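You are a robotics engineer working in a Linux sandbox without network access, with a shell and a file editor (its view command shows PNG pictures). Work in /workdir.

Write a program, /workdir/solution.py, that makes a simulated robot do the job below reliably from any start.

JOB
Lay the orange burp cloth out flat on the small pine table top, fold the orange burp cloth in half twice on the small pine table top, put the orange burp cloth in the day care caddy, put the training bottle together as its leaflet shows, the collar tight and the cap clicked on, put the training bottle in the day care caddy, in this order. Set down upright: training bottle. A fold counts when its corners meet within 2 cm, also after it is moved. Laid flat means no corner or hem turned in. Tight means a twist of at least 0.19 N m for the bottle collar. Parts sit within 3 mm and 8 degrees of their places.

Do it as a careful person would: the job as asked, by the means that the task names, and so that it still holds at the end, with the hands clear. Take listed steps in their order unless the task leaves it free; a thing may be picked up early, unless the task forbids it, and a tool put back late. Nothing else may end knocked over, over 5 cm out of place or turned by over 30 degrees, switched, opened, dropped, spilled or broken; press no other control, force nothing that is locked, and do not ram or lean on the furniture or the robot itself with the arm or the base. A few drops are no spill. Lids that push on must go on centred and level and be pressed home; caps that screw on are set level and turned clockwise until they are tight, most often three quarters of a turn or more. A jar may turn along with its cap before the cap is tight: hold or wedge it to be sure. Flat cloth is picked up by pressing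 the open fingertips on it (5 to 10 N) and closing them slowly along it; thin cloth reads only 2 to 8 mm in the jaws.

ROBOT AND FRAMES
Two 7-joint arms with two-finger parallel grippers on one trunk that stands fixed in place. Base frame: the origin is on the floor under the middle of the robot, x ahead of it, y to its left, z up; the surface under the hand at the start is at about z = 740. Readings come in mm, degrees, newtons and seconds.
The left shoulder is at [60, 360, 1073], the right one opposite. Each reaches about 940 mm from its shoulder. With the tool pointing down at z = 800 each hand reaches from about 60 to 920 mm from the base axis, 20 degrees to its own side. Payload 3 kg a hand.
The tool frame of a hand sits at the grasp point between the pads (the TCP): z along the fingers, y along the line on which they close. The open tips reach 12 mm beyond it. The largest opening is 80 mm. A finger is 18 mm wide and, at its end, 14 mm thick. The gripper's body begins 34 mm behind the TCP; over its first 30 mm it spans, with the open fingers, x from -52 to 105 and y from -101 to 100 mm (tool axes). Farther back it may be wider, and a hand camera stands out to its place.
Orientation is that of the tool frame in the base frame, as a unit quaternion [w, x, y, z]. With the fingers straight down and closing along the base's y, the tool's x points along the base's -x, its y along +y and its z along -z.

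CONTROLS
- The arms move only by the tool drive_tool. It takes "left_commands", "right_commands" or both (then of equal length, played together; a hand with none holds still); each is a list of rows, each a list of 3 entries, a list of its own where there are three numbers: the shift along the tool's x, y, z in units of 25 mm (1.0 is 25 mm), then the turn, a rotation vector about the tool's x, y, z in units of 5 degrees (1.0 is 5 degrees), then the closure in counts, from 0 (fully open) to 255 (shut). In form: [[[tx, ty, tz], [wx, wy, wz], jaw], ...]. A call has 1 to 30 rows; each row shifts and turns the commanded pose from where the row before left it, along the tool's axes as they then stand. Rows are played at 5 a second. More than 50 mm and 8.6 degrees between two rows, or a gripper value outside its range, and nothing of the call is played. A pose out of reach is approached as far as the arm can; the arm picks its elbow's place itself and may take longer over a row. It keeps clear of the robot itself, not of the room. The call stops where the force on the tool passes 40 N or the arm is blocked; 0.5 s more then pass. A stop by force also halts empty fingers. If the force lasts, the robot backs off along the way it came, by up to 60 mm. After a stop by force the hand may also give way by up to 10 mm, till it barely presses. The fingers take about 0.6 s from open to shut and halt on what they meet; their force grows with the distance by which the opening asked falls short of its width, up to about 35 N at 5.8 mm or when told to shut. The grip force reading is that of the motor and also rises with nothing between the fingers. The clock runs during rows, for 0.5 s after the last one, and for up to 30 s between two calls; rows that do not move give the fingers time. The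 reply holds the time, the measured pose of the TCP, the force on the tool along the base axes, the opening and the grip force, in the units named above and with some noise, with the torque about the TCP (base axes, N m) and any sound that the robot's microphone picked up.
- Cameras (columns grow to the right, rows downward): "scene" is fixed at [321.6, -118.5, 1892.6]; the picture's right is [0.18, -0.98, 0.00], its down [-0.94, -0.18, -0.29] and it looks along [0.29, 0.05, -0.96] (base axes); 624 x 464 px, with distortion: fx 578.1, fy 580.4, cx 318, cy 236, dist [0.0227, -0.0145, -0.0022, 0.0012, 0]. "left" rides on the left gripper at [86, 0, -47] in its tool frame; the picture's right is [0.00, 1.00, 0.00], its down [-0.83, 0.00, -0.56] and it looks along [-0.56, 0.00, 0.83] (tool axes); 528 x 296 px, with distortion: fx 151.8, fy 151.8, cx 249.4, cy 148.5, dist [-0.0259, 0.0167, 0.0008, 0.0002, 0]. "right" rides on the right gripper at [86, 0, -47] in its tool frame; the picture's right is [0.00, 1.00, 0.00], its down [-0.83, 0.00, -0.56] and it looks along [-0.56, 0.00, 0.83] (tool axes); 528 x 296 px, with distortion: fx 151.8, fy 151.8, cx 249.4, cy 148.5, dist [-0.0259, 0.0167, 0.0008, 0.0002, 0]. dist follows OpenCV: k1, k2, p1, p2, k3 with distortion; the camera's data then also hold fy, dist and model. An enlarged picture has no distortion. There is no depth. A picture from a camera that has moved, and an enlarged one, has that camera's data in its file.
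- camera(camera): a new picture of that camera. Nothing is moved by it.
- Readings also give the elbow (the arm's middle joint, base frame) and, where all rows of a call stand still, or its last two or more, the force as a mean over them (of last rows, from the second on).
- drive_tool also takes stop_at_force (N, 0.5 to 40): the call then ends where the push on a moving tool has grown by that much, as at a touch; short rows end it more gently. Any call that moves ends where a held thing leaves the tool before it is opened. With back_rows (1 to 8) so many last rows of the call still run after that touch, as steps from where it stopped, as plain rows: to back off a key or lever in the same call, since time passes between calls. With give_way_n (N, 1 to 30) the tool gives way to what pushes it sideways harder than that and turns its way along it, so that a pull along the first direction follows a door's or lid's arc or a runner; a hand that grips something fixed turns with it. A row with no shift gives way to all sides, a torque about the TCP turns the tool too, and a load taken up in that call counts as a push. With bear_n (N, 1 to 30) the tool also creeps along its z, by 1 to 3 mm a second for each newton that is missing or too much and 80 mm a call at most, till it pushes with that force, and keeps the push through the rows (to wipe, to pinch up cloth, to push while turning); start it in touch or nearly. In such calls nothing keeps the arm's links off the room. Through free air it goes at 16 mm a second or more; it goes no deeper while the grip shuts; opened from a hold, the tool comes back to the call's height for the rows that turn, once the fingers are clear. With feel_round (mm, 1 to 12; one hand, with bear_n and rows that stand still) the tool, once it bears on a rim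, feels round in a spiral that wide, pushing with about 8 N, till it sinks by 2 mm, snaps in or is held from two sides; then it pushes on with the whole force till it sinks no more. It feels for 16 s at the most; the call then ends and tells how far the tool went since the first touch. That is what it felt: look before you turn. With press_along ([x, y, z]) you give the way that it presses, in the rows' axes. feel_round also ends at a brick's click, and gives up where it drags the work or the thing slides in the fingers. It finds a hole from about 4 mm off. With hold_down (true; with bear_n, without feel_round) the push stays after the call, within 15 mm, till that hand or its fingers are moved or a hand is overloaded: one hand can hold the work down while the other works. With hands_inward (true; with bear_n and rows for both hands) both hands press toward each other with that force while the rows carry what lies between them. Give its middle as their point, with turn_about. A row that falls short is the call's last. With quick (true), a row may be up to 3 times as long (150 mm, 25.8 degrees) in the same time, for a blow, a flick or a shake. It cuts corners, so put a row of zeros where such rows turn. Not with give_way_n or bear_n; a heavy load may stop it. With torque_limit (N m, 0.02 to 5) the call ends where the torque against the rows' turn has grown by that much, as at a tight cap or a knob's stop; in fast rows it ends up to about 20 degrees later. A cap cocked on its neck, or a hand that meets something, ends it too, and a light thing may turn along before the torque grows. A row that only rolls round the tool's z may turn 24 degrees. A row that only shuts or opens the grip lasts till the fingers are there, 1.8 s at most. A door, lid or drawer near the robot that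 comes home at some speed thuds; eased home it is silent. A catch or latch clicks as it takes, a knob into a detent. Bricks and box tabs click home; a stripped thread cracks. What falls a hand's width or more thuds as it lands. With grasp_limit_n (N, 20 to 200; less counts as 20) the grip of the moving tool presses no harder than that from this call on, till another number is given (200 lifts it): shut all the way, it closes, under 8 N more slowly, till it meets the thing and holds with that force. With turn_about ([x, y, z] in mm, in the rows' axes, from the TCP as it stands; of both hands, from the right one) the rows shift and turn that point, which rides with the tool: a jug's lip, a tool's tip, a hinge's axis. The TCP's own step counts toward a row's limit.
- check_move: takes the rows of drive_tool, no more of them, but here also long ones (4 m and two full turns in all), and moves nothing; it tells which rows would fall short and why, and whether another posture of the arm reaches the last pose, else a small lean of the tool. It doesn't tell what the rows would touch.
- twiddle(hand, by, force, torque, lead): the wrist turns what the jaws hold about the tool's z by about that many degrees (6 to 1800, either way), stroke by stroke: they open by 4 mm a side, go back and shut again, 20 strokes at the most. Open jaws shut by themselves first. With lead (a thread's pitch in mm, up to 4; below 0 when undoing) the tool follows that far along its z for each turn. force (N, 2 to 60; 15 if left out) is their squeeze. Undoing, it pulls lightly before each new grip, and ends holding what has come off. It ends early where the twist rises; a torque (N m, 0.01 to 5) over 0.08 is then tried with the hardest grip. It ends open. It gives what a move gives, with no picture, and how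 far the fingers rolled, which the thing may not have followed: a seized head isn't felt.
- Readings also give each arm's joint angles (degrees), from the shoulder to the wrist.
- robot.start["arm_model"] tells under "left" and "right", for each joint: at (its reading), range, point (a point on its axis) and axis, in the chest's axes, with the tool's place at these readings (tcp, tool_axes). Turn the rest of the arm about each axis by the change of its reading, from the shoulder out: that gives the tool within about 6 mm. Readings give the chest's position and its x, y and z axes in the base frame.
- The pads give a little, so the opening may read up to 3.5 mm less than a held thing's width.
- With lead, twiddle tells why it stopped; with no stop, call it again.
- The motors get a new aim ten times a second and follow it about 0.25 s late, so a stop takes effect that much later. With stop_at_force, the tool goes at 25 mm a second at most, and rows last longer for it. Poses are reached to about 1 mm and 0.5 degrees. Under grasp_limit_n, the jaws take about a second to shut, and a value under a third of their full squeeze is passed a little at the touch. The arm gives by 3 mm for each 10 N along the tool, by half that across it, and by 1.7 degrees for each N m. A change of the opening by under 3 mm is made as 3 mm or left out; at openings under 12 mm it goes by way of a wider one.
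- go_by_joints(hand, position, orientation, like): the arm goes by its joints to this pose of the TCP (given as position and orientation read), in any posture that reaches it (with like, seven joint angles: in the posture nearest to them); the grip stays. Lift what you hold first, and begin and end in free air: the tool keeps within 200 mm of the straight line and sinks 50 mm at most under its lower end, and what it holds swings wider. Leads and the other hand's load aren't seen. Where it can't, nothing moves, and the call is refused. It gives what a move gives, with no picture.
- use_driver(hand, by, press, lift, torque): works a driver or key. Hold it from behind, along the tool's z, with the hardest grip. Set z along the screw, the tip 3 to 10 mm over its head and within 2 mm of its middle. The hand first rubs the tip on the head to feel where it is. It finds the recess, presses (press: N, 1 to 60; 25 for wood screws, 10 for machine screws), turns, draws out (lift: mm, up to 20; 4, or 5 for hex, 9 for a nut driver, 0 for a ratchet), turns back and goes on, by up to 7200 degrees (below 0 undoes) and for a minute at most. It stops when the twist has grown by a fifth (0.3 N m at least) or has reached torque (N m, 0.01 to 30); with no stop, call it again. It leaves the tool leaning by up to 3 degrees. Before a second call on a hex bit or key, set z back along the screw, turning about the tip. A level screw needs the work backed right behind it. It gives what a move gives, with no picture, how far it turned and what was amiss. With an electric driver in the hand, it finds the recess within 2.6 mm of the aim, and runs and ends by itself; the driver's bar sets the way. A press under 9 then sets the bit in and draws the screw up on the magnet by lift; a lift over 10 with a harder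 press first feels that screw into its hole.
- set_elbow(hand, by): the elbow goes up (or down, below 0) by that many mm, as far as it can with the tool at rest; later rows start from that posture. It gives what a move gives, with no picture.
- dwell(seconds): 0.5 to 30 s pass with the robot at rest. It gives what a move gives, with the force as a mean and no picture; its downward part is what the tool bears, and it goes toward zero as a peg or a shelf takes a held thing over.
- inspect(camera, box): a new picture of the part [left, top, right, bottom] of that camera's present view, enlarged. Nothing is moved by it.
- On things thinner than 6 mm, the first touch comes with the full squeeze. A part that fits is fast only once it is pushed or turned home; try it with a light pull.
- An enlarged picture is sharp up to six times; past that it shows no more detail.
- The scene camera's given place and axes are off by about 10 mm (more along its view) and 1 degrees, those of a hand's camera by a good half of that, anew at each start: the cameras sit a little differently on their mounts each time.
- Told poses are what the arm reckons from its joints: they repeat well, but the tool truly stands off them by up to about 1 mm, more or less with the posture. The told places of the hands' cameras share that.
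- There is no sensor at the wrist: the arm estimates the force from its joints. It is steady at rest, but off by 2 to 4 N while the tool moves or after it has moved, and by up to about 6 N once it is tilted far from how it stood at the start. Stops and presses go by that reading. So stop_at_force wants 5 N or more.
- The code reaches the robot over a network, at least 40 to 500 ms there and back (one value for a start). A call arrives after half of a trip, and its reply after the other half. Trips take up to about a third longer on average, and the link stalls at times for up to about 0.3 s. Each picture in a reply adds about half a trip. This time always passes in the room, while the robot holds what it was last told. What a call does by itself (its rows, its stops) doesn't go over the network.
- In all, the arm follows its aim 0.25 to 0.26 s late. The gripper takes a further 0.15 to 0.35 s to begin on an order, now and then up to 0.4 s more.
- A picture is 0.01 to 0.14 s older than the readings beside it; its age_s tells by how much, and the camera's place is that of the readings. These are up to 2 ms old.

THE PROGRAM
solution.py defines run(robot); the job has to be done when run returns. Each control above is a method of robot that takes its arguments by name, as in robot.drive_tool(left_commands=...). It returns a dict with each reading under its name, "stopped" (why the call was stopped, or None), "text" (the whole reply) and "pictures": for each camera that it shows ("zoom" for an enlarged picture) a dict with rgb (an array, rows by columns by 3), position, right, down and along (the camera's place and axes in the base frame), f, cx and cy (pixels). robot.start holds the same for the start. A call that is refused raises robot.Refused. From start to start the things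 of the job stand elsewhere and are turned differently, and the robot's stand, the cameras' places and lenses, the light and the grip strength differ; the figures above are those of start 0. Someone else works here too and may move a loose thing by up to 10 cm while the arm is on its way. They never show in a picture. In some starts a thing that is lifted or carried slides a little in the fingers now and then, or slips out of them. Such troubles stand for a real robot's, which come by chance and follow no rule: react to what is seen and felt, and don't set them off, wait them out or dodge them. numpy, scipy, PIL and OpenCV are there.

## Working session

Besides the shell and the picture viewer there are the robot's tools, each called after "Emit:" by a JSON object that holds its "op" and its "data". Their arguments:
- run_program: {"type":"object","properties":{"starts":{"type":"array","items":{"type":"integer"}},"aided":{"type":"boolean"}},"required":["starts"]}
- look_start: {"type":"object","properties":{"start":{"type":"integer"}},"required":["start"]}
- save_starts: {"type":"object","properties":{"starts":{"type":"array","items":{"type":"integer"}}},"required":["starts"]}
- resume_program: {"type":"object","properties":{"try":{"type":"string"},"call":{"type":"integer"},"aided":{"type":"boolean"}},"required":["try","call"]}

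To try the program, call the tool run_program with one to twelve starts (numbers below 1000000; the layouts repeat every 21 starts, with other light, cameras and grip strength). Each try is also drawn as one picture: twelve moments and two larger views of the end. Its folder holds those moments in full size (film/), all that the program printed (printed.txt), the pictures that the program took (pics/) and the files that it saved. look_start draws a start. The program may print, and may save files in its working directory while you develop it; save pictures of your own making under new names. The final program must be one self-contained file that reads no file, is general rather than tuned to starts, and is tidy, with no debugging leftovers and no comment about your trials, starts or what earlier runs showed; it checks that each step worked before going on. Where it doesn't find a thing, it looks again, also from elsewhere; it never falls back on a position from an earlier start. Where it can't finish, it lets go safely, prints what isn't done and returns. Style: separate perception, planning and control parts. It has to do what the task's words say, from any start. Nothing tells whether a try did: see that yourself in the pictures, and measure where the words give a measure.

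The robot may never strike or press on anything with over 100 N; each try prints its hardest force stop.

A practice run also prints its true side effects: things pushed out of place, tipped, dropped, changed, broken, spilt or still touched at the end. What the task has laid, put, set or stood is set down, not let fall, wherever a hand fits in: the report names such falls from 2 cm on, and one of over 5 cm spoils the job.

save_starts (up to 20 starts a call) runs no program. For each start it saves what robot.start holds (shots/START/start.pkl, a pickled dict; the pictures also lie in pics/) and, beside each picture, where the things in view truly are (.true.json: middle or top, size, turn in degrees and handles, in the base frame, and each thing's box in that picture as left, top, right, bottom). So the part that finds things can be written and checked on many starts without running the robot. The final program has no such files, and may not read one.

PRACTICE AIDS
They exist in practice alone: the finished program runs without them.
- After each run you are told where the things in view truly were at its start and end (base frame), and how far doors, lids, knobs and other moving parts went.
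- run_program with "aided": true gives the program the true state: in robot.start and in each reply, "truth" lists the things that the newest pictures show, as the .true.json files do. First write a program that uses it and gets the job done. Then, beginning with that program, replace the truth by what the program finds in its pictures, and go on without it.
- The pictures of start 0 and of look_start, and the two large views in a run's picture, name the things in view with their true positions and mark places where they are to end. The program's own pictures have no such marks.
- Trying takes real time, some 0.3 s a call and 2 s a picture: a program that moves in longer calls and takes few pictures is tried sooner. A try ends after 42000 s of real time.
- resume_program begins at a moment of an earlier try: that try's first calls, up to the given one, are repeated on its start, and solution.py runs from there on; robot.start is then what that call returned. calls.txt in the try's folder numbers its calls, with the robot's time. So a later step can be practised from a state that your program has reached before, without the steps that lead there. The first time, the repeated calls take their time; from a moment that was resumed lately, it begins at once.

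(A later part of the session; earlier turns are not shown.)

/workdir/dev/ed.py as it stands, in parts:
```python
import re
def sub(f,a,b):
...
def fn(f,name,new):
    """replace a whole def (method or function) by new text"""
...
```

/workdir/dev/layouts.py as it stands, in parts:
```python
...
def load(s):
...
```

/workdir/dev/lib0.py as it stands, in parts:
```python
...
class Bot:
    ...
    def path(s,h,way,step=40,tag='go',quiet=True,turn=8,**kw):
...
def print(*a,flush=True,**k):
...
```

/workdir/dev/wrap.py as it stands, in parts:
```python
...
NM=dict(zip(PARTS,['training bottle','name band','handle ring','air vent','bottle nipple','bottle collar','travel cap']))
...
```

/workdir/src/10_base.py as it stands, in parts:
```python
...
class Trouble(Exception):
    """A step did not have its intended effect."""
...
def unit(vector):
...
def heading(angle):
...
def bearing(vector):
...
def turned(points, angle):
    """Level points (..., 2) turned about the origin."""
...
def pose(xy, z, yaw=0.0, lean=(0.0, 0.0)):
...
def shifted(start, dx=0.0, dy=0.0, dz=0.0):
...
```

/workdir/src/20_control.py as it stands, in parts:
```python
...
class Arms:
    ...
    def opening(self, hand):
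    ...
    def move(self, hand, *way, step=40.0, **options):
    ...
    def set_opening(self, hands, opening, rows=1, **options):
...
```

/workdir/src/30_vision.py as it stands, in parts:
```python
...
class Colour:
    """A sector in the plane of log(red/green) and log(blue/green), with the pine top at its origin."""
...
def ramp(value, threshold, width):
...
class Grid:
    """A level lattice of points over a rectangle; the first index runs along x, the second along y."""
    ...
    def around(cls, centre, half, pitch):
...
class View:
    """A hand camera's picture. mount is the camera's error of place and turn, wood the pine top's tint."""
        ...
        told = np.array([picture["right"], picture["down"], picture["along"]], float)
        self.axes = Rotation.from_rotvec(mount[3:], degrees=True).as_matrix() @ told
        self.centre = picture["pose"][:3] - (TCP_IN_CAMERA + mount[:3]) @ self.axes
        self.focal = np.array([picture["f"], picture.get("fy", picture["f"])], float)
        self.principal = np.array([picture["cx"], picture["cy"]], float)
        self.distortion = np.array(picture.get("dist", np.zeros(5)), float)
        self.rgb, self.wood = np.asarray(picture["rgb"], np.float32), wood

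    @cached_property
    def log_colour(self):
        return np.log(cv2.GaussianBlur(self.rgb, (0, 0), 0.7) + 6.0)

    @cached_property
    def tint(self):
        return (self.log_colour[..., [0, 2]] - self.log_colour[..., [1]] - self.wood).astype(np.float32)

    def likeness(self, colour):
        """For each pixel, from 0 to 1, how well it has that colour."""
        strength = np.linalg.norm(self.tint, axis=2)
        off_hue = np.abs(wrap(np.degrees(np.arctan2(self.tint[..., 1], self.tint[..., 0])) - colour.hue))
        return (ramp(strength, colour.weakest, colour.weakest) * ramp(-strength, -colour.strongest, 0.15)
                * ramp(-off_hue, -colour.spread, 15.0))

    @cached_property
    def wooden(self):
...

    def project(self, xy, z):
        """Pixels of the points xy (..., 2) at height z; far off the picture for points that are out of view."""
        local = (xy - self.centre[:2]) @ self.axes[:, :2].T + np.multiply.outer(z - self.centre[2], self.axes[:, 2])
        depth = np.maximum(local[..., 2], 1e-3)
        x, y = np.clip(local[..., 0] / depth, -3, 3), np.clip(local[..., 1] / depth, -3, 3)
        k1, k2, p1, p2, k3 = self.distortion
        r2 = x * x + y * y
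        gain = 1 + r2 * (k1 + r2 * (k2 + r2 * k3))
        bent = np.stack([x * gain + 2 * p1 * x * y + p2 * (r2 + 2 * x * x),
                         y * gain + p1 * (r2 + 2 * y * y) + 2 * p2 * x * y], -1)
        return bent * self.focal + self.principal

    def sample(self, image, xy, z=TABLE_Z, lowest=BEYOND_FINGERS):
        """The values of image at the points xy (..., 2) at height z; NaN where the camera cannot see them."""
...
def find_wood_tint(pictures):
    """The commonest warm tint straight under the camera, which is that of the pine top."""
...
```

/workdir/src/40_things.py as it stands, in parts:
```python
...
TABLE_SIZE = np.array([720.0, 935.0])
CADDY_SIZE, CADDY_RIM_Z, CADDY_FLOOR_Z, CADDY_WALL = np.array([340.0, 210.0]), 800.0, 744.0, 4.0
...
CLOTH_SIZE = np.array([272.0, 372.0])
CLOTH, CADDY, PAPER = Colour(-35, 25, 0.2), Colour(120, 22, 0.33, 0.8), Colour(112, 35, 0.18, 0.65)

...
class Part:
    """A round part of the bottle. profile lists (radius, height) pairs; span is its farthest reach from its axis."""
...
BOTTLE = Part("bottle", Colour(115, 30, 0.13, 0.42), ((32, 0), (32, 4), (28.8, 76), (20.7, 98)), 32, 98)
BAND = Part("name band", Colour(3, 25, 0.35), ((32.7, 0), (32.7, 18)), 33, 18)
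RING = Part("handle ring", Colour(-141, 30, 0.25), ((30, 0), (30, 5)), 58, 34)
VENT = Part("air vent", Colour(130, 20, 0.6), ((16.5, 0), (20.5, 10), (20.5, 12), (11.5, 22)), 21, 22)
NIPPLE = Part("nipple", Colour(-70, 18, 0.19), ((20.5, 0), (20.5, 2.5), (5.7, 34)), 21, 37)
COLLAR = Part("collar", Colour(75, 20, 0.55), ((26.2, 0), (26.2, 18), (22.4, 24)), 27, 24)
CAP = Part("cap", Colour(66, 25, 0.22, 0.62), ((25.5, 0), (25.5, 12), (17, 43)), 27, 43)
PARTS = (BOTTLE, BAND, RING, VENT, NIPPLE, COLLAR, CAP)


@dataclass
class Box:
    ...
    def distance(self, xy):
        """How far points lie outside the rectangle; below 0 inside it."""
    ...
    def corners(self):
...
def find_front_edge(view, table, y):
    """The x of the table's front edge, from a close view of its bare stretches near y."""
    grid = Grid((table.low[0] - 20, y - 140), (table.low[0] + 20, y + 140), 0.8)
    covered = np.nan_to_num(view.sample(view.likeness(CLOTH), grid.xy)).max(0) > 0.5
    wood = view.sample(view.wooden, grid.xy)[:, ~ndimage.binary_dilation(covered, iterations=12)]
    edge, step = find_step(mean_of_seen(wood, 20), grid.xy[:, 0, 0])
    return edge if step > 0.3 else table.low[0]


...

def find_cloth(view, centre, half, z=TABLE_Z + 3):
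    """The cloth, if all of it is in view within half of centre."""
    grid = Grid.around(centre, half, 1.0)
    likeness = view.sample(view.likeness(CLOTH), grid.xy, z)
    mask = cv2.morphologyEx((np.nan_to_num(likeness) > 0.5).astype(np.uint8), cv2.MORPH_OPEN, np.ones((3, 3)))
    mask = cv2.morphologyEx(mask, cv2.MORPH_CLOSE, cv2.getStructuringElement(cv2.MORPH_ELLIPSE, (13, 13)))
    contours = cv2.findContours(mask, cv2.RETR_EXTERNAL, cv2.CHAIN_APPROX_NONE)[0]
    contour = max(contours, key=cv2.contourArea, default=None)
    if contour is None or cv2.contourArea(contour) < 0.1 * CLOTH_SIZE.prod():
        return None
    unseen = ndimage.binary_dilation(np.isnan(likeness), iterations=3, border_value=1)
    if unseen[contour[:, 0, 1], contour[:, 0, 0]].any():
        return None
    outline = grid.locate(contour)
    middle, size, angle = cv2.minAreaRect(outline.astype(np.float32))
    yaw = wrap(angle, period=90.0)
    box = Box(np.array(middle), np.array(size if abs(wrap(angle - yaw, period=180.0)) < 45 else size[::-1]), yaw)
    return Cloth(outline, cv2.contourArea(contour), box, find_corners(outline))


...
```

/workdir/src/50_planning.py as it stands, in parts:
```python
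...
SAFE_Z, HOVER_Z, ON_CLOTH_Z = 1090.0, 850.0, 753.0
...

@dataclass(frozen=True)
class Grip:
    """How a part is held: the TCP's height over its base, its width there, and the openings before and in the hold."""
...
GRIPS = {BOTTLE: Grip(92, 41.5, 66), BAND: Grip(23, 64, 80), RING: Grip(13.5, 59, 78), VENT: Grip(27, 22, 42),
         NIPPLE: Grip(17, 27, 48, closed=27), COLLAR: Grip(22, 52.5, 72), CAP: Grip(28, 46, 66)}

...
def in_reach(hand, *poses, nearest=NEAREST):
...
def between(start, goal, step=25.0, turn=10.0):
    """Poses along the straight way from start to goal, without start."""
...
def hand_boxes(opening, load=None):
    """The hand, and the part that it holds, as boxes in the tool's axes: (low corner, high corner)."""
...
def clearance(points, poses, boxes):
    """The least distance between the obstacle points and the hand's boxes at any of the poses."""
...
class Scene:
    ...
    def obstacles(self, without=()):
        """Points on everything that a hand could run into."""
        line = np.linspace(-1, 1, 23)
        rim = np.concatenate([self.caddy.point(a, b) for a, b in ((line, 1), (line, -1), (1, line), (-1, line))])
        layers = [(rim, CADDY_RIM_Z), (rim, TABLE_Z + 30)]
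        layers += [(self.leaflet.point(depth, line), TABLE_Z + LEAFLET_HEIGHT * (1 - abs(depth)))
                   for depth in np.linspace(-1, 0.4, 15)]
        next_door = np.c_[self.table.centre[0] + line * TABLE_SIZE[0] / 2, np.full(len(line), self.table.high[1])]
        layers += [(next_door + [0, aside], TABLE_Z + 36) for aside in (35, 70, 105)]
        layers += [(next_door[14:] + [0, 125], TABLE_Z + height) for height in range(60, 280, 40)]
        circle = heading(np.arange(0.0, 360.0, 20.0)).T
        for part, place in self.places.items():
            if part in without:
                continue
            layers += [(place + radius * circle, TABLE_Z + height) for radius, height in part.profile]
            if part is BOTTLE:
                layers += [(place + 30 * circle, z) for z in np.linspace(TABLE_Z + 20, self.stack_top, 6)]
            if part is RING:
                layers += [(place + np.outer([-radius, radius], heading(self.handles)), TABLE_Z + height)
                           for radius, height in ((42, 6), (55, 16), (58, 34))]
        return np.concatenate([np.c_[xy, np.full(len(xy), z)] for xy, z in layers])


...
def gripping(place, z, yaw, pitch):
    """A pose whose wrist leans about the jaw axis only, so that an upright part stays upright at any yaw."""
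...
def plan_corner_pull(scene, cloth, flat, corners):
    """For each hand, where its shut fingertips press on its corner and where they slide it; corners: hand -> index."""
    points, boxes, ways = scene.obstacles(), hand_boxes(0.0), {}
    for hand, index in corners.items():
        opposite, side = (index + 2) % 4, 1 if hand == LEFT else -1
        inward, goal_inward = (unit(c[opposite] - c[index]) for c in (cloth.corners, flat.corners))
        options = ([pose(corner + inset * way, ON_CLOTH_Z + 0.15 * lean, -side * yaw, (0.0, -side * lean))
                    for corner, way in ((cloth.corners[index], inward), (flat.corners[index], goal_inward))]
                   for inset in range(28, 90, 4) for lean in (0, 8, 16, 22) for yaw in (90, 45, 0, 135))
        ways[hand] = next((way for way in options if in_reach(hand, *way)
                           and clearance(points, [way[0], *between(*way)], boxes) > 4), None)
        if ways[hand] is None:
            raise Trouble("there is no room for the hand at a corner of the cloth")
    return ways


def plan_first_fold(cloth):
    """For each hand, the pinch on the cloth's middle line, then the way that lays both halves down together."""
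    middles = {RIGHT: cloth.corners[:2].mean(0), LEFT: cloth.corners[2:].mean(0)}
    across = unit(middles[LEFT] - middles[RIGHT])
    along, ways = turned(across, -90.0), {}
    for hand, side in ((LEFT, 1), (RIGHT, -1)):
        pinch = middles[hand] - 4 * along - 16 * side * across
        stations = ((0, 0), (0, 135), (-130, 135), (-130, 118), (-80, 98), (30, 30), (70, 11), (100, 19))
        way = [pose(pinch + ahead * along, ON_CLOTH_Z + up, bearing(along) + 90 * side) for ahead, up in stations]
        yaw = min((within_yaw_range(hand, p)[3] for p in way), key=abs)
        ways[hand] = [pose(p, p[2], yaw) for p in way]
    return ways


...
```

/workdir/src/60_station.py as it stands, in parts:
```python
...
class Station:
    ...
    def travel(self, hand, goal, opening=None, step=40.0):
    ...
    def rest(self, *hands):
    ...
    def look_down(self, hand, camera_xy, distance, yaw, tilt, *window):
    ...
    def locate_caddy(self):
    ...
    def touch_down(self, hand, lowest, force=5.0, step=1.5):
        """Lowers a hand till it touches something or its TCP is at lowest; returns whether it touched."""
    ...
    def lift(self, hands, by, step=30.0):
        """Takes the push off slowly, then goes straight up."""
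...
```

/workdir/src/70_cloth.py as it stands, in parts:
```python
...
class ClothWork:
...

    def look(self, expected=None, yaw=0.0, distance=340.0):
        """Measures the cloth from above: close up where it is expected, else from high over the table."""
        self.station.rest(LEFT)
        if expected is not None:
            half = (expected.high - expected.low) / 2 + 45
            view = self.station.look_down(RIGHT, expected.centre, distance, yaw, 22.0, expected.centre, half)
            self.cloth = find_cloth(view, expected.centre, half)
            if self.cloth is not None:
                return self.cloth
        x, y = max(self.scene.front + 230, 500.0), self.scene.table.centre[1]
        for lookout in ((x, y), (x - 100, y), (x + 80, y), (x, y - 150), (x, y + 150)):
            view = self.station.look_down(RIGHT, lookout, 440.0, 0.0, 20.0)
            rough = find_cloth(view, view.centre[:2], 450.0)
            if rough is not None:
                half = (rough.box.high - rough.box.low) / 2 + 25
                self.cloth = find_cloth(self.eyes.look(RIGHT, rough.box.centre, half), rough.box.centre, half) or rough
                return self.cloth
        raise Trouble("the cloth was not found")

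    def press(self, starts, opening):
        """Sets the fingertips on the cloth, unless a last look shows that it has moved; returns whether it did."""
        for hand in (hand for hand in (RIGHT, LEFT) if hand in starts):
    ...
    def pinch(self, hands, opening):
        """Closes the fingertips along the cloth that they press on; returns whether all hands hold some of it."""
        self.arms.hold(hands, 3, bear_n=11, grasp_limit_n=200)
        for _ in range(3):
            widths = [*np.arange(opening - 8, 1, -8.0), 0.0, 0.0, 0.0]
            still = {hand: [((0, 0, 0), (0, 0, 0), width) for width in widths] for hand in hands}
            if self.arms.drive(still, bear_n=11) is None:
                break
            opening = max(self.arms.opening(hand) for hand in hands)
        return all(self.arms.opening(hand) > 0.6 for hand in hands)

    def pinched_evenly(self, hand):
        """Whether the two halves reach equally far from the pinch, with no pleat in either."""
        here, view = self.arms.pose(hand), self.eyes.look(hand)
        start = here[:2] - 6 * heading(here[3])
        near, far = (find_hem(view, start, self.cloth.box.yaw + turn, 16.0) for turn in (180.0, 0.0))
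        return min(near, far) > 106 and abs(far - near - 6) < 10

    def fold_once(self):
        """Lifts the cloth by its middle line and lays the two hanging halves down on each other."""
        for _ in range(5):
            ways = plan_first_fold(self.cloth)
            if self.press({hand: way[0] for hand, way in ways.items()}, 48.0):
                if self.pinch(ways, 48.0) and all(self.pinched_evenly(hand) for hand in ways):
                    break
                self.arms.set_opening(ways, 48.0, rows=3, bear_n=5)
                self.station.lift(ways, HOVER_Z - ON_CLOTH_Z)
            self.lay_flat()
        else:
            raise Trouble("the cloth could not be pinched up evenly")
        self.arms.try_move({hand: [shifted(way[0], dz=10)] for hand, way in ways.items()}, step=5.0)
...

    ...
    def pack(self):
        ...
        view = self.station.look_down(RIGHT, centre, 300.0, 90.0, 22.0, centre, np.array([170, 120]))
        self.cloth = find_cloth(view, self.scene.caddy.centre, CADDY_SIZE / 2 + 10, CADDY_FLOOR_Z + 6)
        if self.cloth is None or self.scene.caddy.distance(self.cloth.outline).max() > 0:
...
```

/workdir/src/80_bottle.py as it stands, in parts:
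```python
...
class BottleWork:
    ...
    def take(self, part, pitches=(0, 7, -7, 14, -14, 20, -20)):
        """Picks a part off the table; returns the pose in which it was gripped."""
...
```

```bash
cd /workdir/runs/092_start18/pics && python ../../../dev/mont.py /tmp/m.jpg 2 1 177_right.png 178_left.png 302_right.png 303_left.png 170_x.png 2>/dev/null || python ../../../dev/mont.py /tmp/m.jpg 2 1 177_right.png 178_left.png 302_right.png 303_left.png
```

```text
(no output)
```

View /tmp/m.jpg

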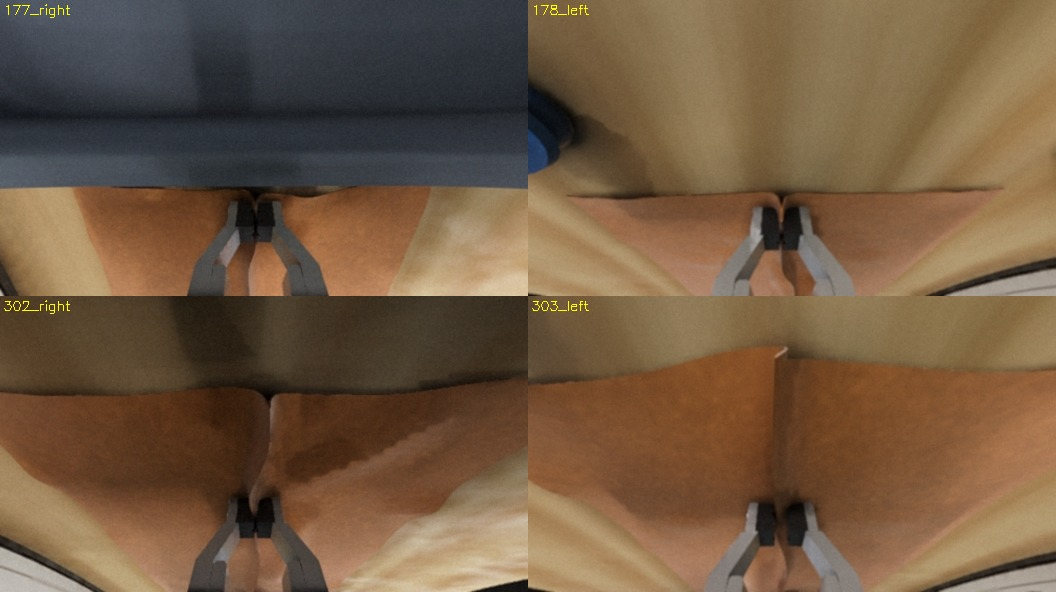

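```bash
cd /workdir && grep -n find_cloth runs/090_start8/steps.log | cut -c1-120; ls runs/090_start8/pics | grep -v json | tail -22 | tr '\n' ' '; ls data | head; ls data | wc -l; ls shots | wc -l
```

```text
20:49 find_cloth [ 618.2 -149.7] 450.00 -> 0.558 Box[ 726.6 -168.2][340.3 251.9]-5.6 [[643,-264],[881,-308],[801,-50],[5
21:50 find_cloth [ 726.6 -168.2] [206.6 166.9] -> 0.496 Box[ 739.9 -187.7][242.8 317.8]18.1 [[652,-264],[887,-306],[803,
000_left.png 000_right.png 000_scene.png 003_left.png 004_right.png 007_left.png 008_right.png 010_left.png 011_right.png 014_left.png 015_right.png 019_right.png 023_right.png 030_zoom.png 034_zoom.png 038_zoom.png 051_zoom.png 060_right.png 061_zoom.png 102.pkl
105.pkl
106.pkl
107.pkl
108.pkl
109.pkl
110.pkl
114.pkl
116.pkl
118.pkl
17
24
```

```bash
cd /workdir && cat > /tmp/t1.py <<'E'
import sys; sys.path.insert(0,'/workdir/dev')
import cv2,numpy as np
ims=[]
for f in ['090_start8/pics/060_right','090_start8/pics/061_zoom','092_start18/pics/178_left','092_start18/pics/302_right']:
    im=cv2.imread('/workdir/runs/'+f+'.png'); im=cv2.resize(im,(528,296))
    L=np.log(cv2.GaussianBlur(im.astype(np.float32),(0,0),.7)+6); r=L[...,2]-L[...,1]; b=L[...,0]-L[...,1]
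    red=r+0.38*b
    ims.append(np.hstack([im,cv2.applyColorMap(np.clip((red+0.1)*255/0.5,0,255).astype(np.uint8),cv2.COLORMAP_JET)]))
cv2.imwrite('/tmp/m.jpg',np.vstack(ims))
E
python /tmp/t1.py; python - <<'E'
import pickle
d=pickle.load(open('/workdir/data/102.pkl','rb')); print(type(d), d.keys() if isinstance(d,dict) else len(d))
for k,v in d.items(): print(k,type(v),len(v) if hasattr(v,'__len__') else '', list(v.keys())[:8] if isinstance(v,dict) else '')
E
```

```text
<class 'dict'> dict_keys(['pics', 'truth'])
pics <class 'dict'> 25 ['cal0left', 'cal0right', 'cal1left', 'cal1right', 'cal2left', 'cal2right', 'cal3left', 'cal3right']
truth <class 'dict'> 16 ['orange burp cloth', 'small pine table top', 'day caddy', 'training bottle', 'name band', 'handle ring', 'air vent', 'bottle nipple']
```

View /tmp/m.jpg

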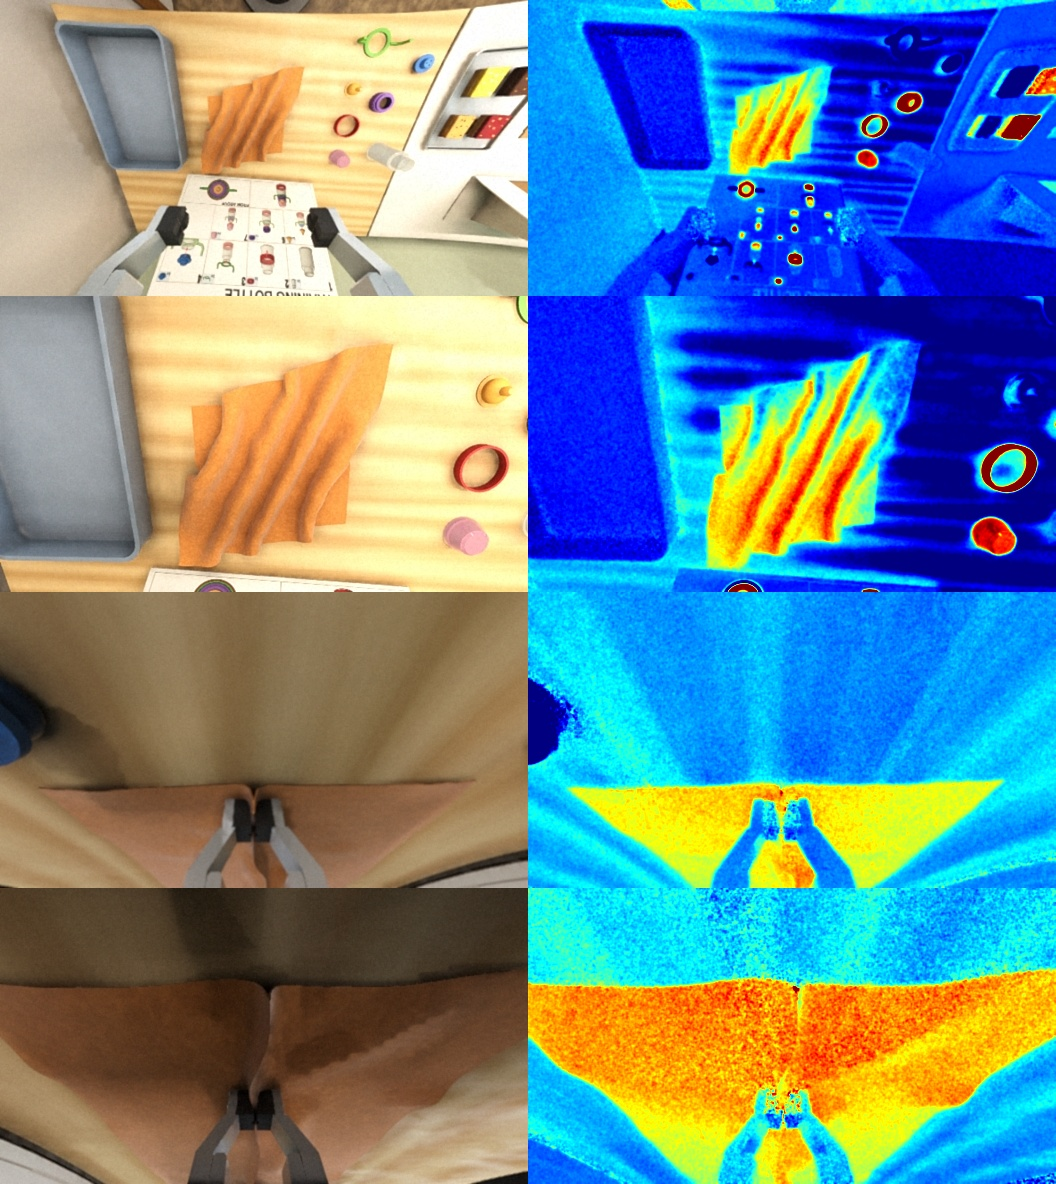

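```bash
cd /workdir && cat > /tmp/t1.py <<'E'
import sys; sys.path.insert(0,'/workdir/dev')
from wrap import *
d=pickle.load(open('/workdir/runs/090_start8/state_cleared.pk','rb')); mount,wood,sample=d['cal']['right']; print(wood.round(3).tolist())
im=cv2.imread('/workdir/runs/090_start8/pics/061_zoom.png')
v=View({**sample,'rgb':im[...,::-1]},mount,wood)
print(im.shape)
lk=v.likeness(CLOTH)
for p in [(365,75),(330,130),(250,200),(450,250),(200,50),(150,280)]:
    x,y=int(p[0]*im.shape[1]/528),int(p[1]*im.shape[0]/296); print(p,im[y,x,::-1],v.tint[y,x].round(2).tolist(),lk[y,x])
cv2.imwrite('/tmp/m.jpg',cv2.resize(lk*255,(528,296)))
E
python /tmp/t1.py
```

```text
[0.20499999821186066, -0.3840000033378601]
(296, 528, 3)
(365, 75) [252 183  89] [0.10000000149011612, -0.30000001192092896] 0.0
(330, 130) [253 160  75] [0.23000000417232513, -0.3400000035762787] 0.81651205
(250, 200) [223 148  90] [0.1899999976158142, -0.09000000357627869] 0.54624736
(450, 250) [234 170 138] [0.10000000149011612, 0.17000000178813934] 0.0
(200, 50) [254 248 173] [-0.18000000715255737, 0.03999999910593033] 0.0
(150, 280) [252 238 212] [-0.15000000596046448, 0.27000001072883606] 0.0[ WARN:0@0.374] global loadsave.cpp:1063 imwrite_ Unsupported depth image for selected encoder is fallbacked to CV_8U.
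```

View /tmp/m.jpg

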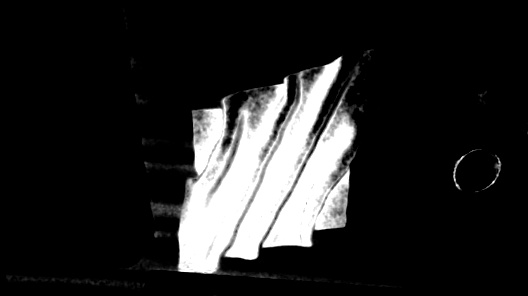

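```bash
cd /workdir && cat > /tmp/t2.py <<'E'
import sys; sys.path.insert(0,'/workdir/dev')
from wrap import *
for f in sorted(glob.glob('/workdir/data/*.pkl')):
    d=pickle.load(open(f,'rb')); T=d['truth']; C=np.array(T['orange burp cloth']['own_corners'])[:,:2]
    tb=Box(np.array(T['small pine table top']['top'][:2]),TABLE_SIZE); cad=Box(np.array(T['day care caddy']['centre'][:2]),CADDY_SIZE)
    g=Grid.around(C.mean(0),260,3.); P=g.xy.reshape(-1,2)
    sd=np.array([cv2.pointPolygonTest(cv2.convexHull(C.astype(np.float32)),(float(x),float(y)),True) for x,y in P])
    inside=sd>25; out=(sd<-25)&(sd>-70)&(tb.distance(P)<-10)&(cad.distance(P)>60)&(P[:,0]<T['bottle leaflet']['centre'][0]-130)
    for n in NM.values():
        if n in T: out&=np.linalg.norm(P-T[n]['centre'][:2],axis=1)>80
    line=os.path.basename(f)
    for h in(LEFT,RIGHT):
        wood=find_wood_tint([d['pics'][f'cal{i}{h}'] for i in range(4)]); A=[];B=[]
        for k,p in d['pics'].items():
            if not(k.endswith(h) and k.startswith('cal')): continue
            v=View(p,wood=wood); s=v.sample(np.dstack([v.tint,np.exp(v.log_colour[...,0])-6]),g.xy).reshape(-1,3)
            A.append(s[inside&np.isfinite(s[:,0])]);B.append(s[out&np.isfinite(s[:,0])])
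        A,B=np.concatenate(A),np.concatenate(B); red=lambda s:s[:,0]+.38*s[:,1]
        def pc(x,q): return '%5.2f'%np.percentile(x,q) if len(x)>30 else '    -'
        a,b=A[:,2]>244,B[:,2]>244
        line+=' | cl %s %s wd %s %s  clip %2d%% cl %s wd %s bmax %s'%(pc(red(A[~a]),1),pc(red(A[~a]),50),pc(red(B[~b]),50),pc(red(B[~b]),99),100*a.mean(),pc(A[a,1],98),pc(B[b,1],1),pc(A[:,1],99))
    print(line)
E
python /tmp/t2.py
```

```text
102.pkl | cl  0.13  0.19 wd  0.01  0.04  clip  0% cl     - wd     - bmax -0.03 | cl  0.13  0.20 wd -0.00  0.02  clip  0% cl     - wd     - bmax -0.02Traceback (most recent call last):
  File "/tmp/t2.py", line 8, in <module>
    inside=sd>25; out=(sd<-25)&(sd>-70)&(tb.distance(P)<-10)&(cad.distance(P)>60)&(P[:,0]<T['bottle leaflet']['centre'][0]-130)
                                                                                          ~^^^^^^^^^^^^^^^^^^
KeyError: 'bottle leaflet'
```

```bash
cd /workdir && sed -i "s/T\['bottle leaflet'\]\['centre'\]\[0\]-130/tb.centre[0]+60/" /tmp/t2.py && python /tmp/t2.py
```

```text
102.pkl | cl  0.13  0.19 wd  0.01  0.04  clip  0% cl     - wd     - bmax -0.03 | cl  0.13  0.20 wd -0.00  0.02  clip  0% cl     - wd     - bmax -0.02
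105.pkl | cl  0.13  0.20 wd  0.02  0.05  clip  0% cl     - wd     - bmax -0.06 | cl  0.13  0.22 wd -0.01  0.03  clip  0% cl     - wd     - bmax -0.03
106.pkl | cl  0.13  0.19 wd  0.00  0.04  clip  0% cl     - wd     - bmax -0.03 | cl  0.13  0.20 wd -0.01  0.02  clip  0% cl     - wd     - bmax -0.06
107.pkl | cl  0.11  0.18 wd -0.01  0.03  clip  0% cl     - wd     - bmax -0.07 | cl  0.13  0.21 wd -0.02  0.10  clip  0% cl     - wd     - bmax -0.05
108.pkl | cl  0.12  0.20 wd -0.00  0.04  clip  0% cl     - wd     - bmax -0.04 | cl  0.12  0.22 wd -0.01  0.04  clip  0% cl     - wd     - bmax -0.04
109.pkl | cl  0.15  0.20 wd -0.00  0.03  clip  0% cl     - wd     - bmax -0.05 | cl  0.15  0.24 wd -0.01  0.03  clip  0% cl     - wd     - bmax -0.01
110.pkl | cl  0.12  0.20 wd -0.00  0.04  clip  0% cl     - wd     - bmax -0.05 | cl  0.10  0.19 wd -0.03  0.02  clip  0% cl     - wd     - bmax -0.03
114.pkl | cl  0.15  0.20 wd -0.01  0.03  clip  0% cl     - wd     - bmax -0.04 | cl  0.16  0.22 wd -0.01  0.02  clip  0% cl     - wd     - bmax -0.04
116.pkl | cl  0.12  0.20 wd  0.01  0.05  clip  0% cl     - wd     - bmax -0.03 | cl  0.11  0.19 wd -0.03  0.01  clip  0% cl     - wd     - bmax -0.03
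118.pkl | cl  0.14  0.20 wd  0.00  0.04  clip  0% cl     - wd     - bmax -0.06 | cl  0.13  0.22 wd -0.02  0.02  clip  0% cl     - wd     - bmax -0.07
119.pkl | cl  0.15  0.21 wd  0.02  0.05  clip  0% cl     - wd     - bmax -0.06 | cl  0.15  0.22 wd -0.00  0.03  clip  0% cl     - wd     - bmax -0.06
121.pkl | cl  0.14  0.20 wd  0.00  0.04  clip  0% cl     - wd     - bmax -0.05 | cl  0.14  0.21 wd -0.01  0.02  clip  0% cl     - wd     - bmax -0.06
122.pkl | cl  0.14  0.20 wd  0.00  0.04  clip  0% cl     - wd     - bmax -0.06 | cl  0.15  0.22 wd -0.01  0.03  clip  0% cl     - wd     - bmax -0.06
125.pkl | cl  0.14  0.20 wd  0.00  0.04  clip  0% cl     - wd     - bmax -0.02 | cl  0.13  0.21 wd -0.01  0.03  clip  0% cl     - wd     - bmax -0.06
134.pkl | cl  0.11  0.18 wd -0.01  0.02  clip  0% cl     - wd     - bmax -0.03 | cl  0.13  0.19 wd -0.01  0.02  clip  0% cl     - wd     - bmax -0.04
```

```bash
cd /workdir && python - <<'E'
import sys; sys.path.insert(0,'/workdir/dev')
from ed import *
sub('30_vision.py','''    def project(self, xy, z):''','''    @cached_property
    def cloth(self):
        """For each pixel, from 0 to 1, how well it looks like the cloth: redder than pine, whatever its sheen."""
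        red, blue = self.tint[..., 0], self.tint[..., 1]
        redness = red + 0.38 * blue
        overexposed = ramp(np.exp(self.log_colour[..., 0]), 246, 12) * ramp(-blue, 0.2, 0.1)
        return np.maximum(ramp(redness, 0.095, 0.08) * ramp(-redness, -0.5, 0.1) * ramp(-blue, -0.28, 0.1), overexposed)

    def project(self, xy, z):''')
s=open('/workdir/src/40_things.py').read()
s=s.replace('view.likeness(CLOTH)','view.cloth').replace('CLOTH, CADDY, PAPER = Colour(-35, 25, 0.2), ','CADDY, PAPER = ')
open('/workdir/src/40_things.py','w').write(s)
E
cat > /tmp/t3.py <<'E'
import sys; sys.path.insert(0,'/workdir/dev')
from wrap import *
ims=[]
def add(v):
    im=cv2.resize(v.rgb[...,::-1].astype(np.uint8),(528,296)); m=cv2.resize(v.cloth,(528,296))>0.5
    im[m]=(im[m]*0.4+np.array([0,255,0])*.6).astype(np.uint8); ims.append(cv2.resize(im,(352,197),interpolation=cv2.INTER_AREA))
for f in sorted(glob.glob('/workdir/data/1*.pkl'))[:12]:
    d=pickle.load(open(f,'rb')); h=RIGHT
    wood=find_wood_tint([d['pics'][f'cal{i}{h}'] for i in range(4)]); add(View(d['pics']['cal0right'],wood=wood))
for run,st,h,n in [('090_start8','090_start8','right','061_zoom'),('090_start8','090_start8','right','060_right'),('092_start18','084_start18','left','178_left'),('092_start18','084_start18','right','177_right')]:
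    d=pickle.load(open(f'/workdir/runs/{st}/state_cleared.pk','rb')); mount,wood,sample=d['cal'][h]
    add(View({**sample,'rgb':cv2.imread(f'/workdir/runs/{run}/pics/{n}.png')[...,::-1]},mount,wood))
cv2.imwrite('/tmp/m.jpg',np.vstack([np.hstack(ims[i:i+4]) for i in range(0,16,4)]))
E
python /tmp/t3.py
```

```text
(no output)
```

View /tmp/m.jpg

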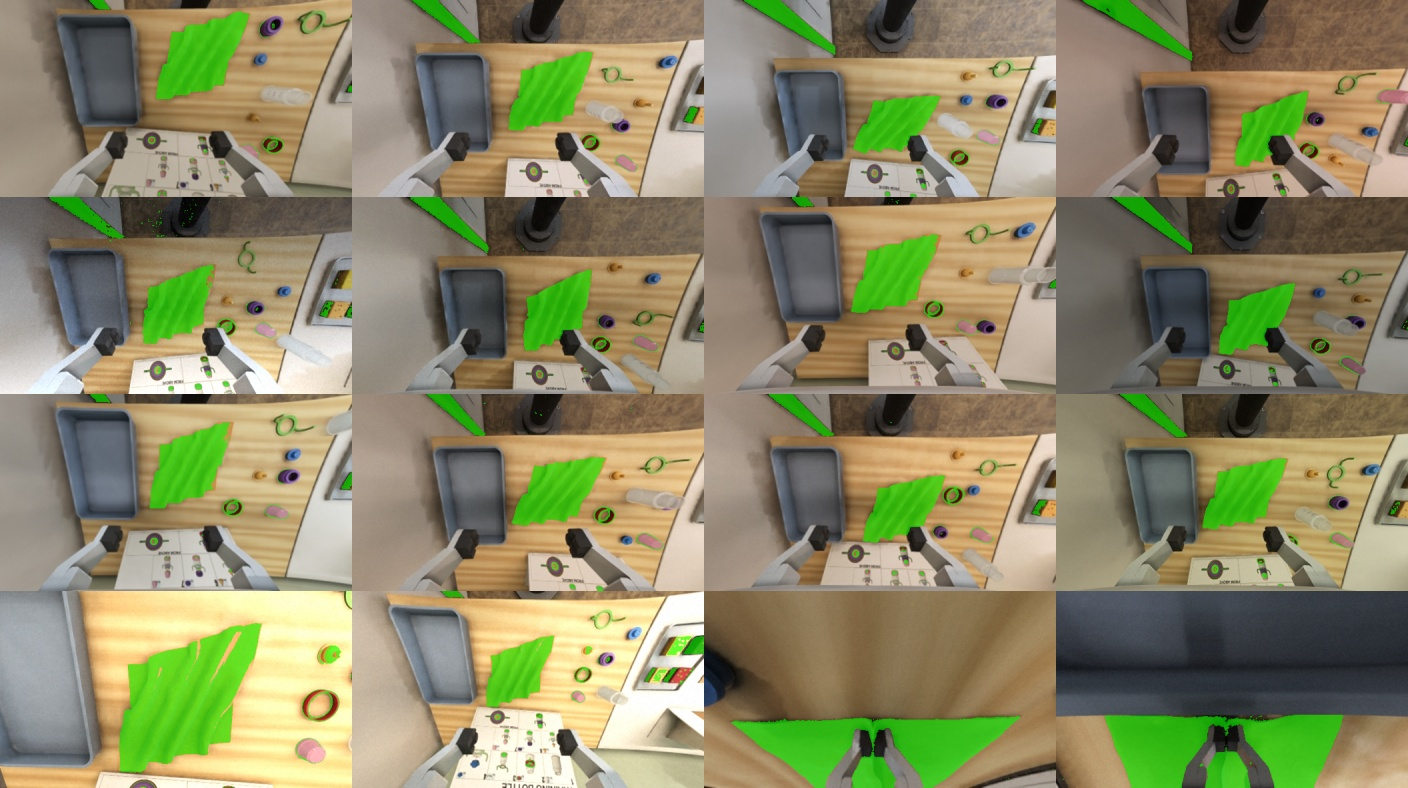

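```bash
cd /workdir && python - <<'E'
import sys; sys.path.insert(0,'/workdir/dev')
from ed import *
fn('30_vision.py','cloth','''
    def cloth(self):
        """For each pixel, from 0 to 1, how well it looks like the cloth: redder than pine, whatever its sheen."""
        red, blue = self.tint[..., 0], self.tint[..., 1]
        redness = red + 0.38 * blue
        glaring = ramp(np.exp(self.log_colour[..., 0]), 215, 20) * self.likeness(Colour(-55, 35, 0.2))
        return np.maximum(ramp(redness, 0.095, 0.08) * ramp(-redness, -0.5, 0.1) * ramp(-blue, -0.28, 0.1), glaring)
''')
sub('40_things.py','''def find_cloth(view, centre, half, z=TABLE_Z + 3):
    """The cloth, if all of it is in view within half of centre."""
    grid = Grid.around(centre, half, 1.0)
    likeness = view.sample(view.cloth, grid.xy, z)
''','''def find_cloth(view, centre, half, places, z=TABLE_Z + 3):
    """The cloth, if all of it is in view within half of centre; places tells where parts of a like colour stand."""
    grid = Grid.around(centre, half, 1.0)
    likeness = view.sample(view.cloth, grid.xy, z)
    for part in {BAND, NIPPLE} & set(places):
        likeness[np.linalg.norm(grid.xy - places[part], axis=2) < part.span + 8] *= 0
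''')
sub('40_things.py','PARTS = (BOTTLE, BAND, RING, VENT, NIPPLE, COLLAR, CAP)\n','''PARTS = (BOTTLE, BAND, RING, VENT, NIPPLE, COLLAR, CAP)
WHOLE = Part("training bottle", BOTTLE.colour, ((32, 0), (33, 22), (30, 83), (26, 116), (17, 147)), 58, 147)
''')
fn('70_cloth.py','look','''
    def look(self, expected=None, yaw=0.0, distance=340.0):
        """Measures the cloth from above: close up where it is expected, else from high over the table."""
        table, places = self.scene.table, self.scene.places
        self.station.rest(LEFT)
        if expected is not None:
            half = (expected.high - expected.low) / 2 + 45
            view = self.station.look_down(RIGHT, expected.centre, distance, yaw, 22.0, expected.centre, half)
            self.cloth = find_cloth(view, expected.centre, half, places)
            if self.cloth is not None:
                return self.cloth
        x, y = max(self.scene.front + 230, 500.0), table.centre[1]
        for lookout in ((x, y), (x - 100, y), (x + 80, y), (x, y - 150), (x, y + 150)):
            view = self.station.look_down(RIGHT, lookout, 440.0, 0.0, 20.0)
            rough = find_cloth(view, table.centre, TABLE_SIZE / 2 + [80, 0], places)
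            if rough is not None:
                centre, half = rough.box.centre, (rough.box.high - rough.box.low) / 2 + 25
                self.cloth = find_cloth(self.eyes.look(RIGHT, centre, half), centre, half, places) or rough
                return self.cloth
        raise Trouble("the cloth was not found")
''')
sub('70_cloth.py',"CADDY_SIZE / 2 + 10, CADDY_FLOOR_Z + 6)","CADDY_SIZE / 2 + 10, {}, CADDY_FLOOR_Z + 6)")
sub('70_cloth.py',"start = here[:2] - 6 * heading(here[3])","start = here[:2] + 14 * heading(here[3])")
sub('70_cloth.py',"return min(near, far) > 106 and abs(far - near - 6) < 10","return min(near, far) > 102 and abs(far - near - 6) < 10")
sub('70_cloth.py',"plan_first_fold(self.cloth)","plan_first_fold(self.scene, self.cloth)")
sub('70_cloth.py',"return all(self.arms.opening(hand) > 0.6 for hand in hands)","return all(0.6 < self.arms.opening(hand) < 9 for hand in hands)")
fn('50_planning.py','plan_first_fold','''
def plan_first_fold(scene, cloth):
    """For each hand, the pinch on the cloth's middle line, then the way that lays both halves down together."""
    middles = {RIGHT: cloth.corners[:2].mean(0), LEFT: cloth.corners[2:].mean(0)}
    across = unit(middles[LEFT] - middles[RIGHT])
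    along, points, ways = turned(across, -90.0), scene.obstacles(), {}
    stations = ((0, 0), (0, 135), (-130, 135), (-130, 118), (-80, 98), (30, 30), (70, 11), (100, 19))
    for hand, outward in ((LEFT, across), (RIGHT, -across)):
        options = ([pose(middles[hand] + (ahead - 4) * along - inset * outward, ON_CLOTH_Z + 0.15 * lean + up,
                         bearing(-outward), -lean * outward) for ahead, up in stations]
                   for inset in (16, 24, 32) for lean in (0, 8, 16, 22))
        ways[hand] = first_clear(hand, options, points, hand_boxes(48.0))
    return ways
''')
sub('50_planning.py','''        ways[hand] = next((way for way in options if in_reach(hand, *way)
                           and clearance(points, [way[0], *between(*way)], boxes) > 4), None)
        if ways[hand] is None:
            raise Trouble("there is no room for the hand at a corner of the cloth")
''','''        ways[hand] = first_clear(hand, options, points, boxes)
''')
sub('50_planning.py','''@dataclass
class Scene:''','''def first_clear(hand, ways, points, boxes):
    """The first of the ways, each a list of poses, that is within reach and clear of the obstacle points."""
    for way in ways:
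        track = [way[0], *(p for a, b in zip(way, way[1:]) for p in between(a, b))]
        if in_reach(hand, *way, nearest=190.0) and clearance(points, track, boxes) > 4:
            return way
    raise Trouble(f"there is no room for the {hand} hand at the cloth")


@dataclass
class Scene:''')
sub('50_planning.py',"CAP: Grip(28, 46, 66)}","CAP: Grip(28, 46, 66),\n         WHOLE: Grip(124, 51, 72)}")
sub('50_planning.py','''            if part is BOTTLE:
                layers +=''','''            if part in (BOTTLE, WHOLE):
                layers +=''')
open('/workdir/src/50_planning.py','a').write('''

def plan_standing_in(caddy, cloth):
    """The pose in which the right hand leaves the bottle in the caddy, between its near wall and the cloth."""
    wall = CADDY_WALL - CADDY_SIZE[0] / 2
    hems = turned(cloth.outline - caddy.centre, -caddy.yaw)[:, 0].min()
    place = caddy.centre + turned([np.clip((wall + hems) / 2, wall + 44, wall + 62), 0.0], caddy.yaw)
    for pitch in (0, 7, 14, 20):
        release = gripping(place, CADDY_FLOOR_Z + GRIPS[WHOLE].height + 0.15 * pitch, 0.0, pitch)
        if in_reach(RIGHT, release, shifted(release, dz=100)):
            break
    return release
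''')
fn('80_bottle.py','pack','''
    def pack(self, cloth):
        """Lifts the finished bottle by the foot of its cap and stands it in the caddy."""
        station, grip = self.station, GRIPS[WHOLE]
        station.rest(LEFT)
        station.locate_caddy()
        release = plan_standing_in(self.scene.caddy, cloth)
        self.scene.places[WHOLE] = self.scene.places.pop(BOTTLE)
        self.fitted_handles(RIGHT)
        self.take(WHOLE, [release[4]], RIGHT)
        station.travel(RIGHT, shifted(release, dz=CADDY_RIM_Z + 20 - CADDY_FLOOR_Z), step=20.0)
        self.arms.move(RIGHT, shifted(release, dz=50), step=12.0)
        station.touch_down(RIGHT, release[2] + 10, force=6.0, step=5.0)
        station.touch_down(RIGHT, release[2] - 4, force=5.0, step=1.5)
        self.arms.set_opening([RIGHT], grip.opening)
        station.load[RIGHT] = None
        station.lift([RIGHT], 110)
''')
E
grep -n "leaned_into_reach\|within_yaw_range" src/*.py | cut -c1-120
```

```text
src/50_planning.py:38:def within_yaw_range(hand, hand_pose):
src/50_planning.py:43:def leaned_into_reach(hand, *poses):
src/50_planning.py:46:    poses = [within_yaw_range(hand, p) for p in poses]
src/50_planning.py:59:        goal = within_yaw_range(hand, camera_over([*(camera_xy + offset), TABLE_Z], distance, yaw,
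```

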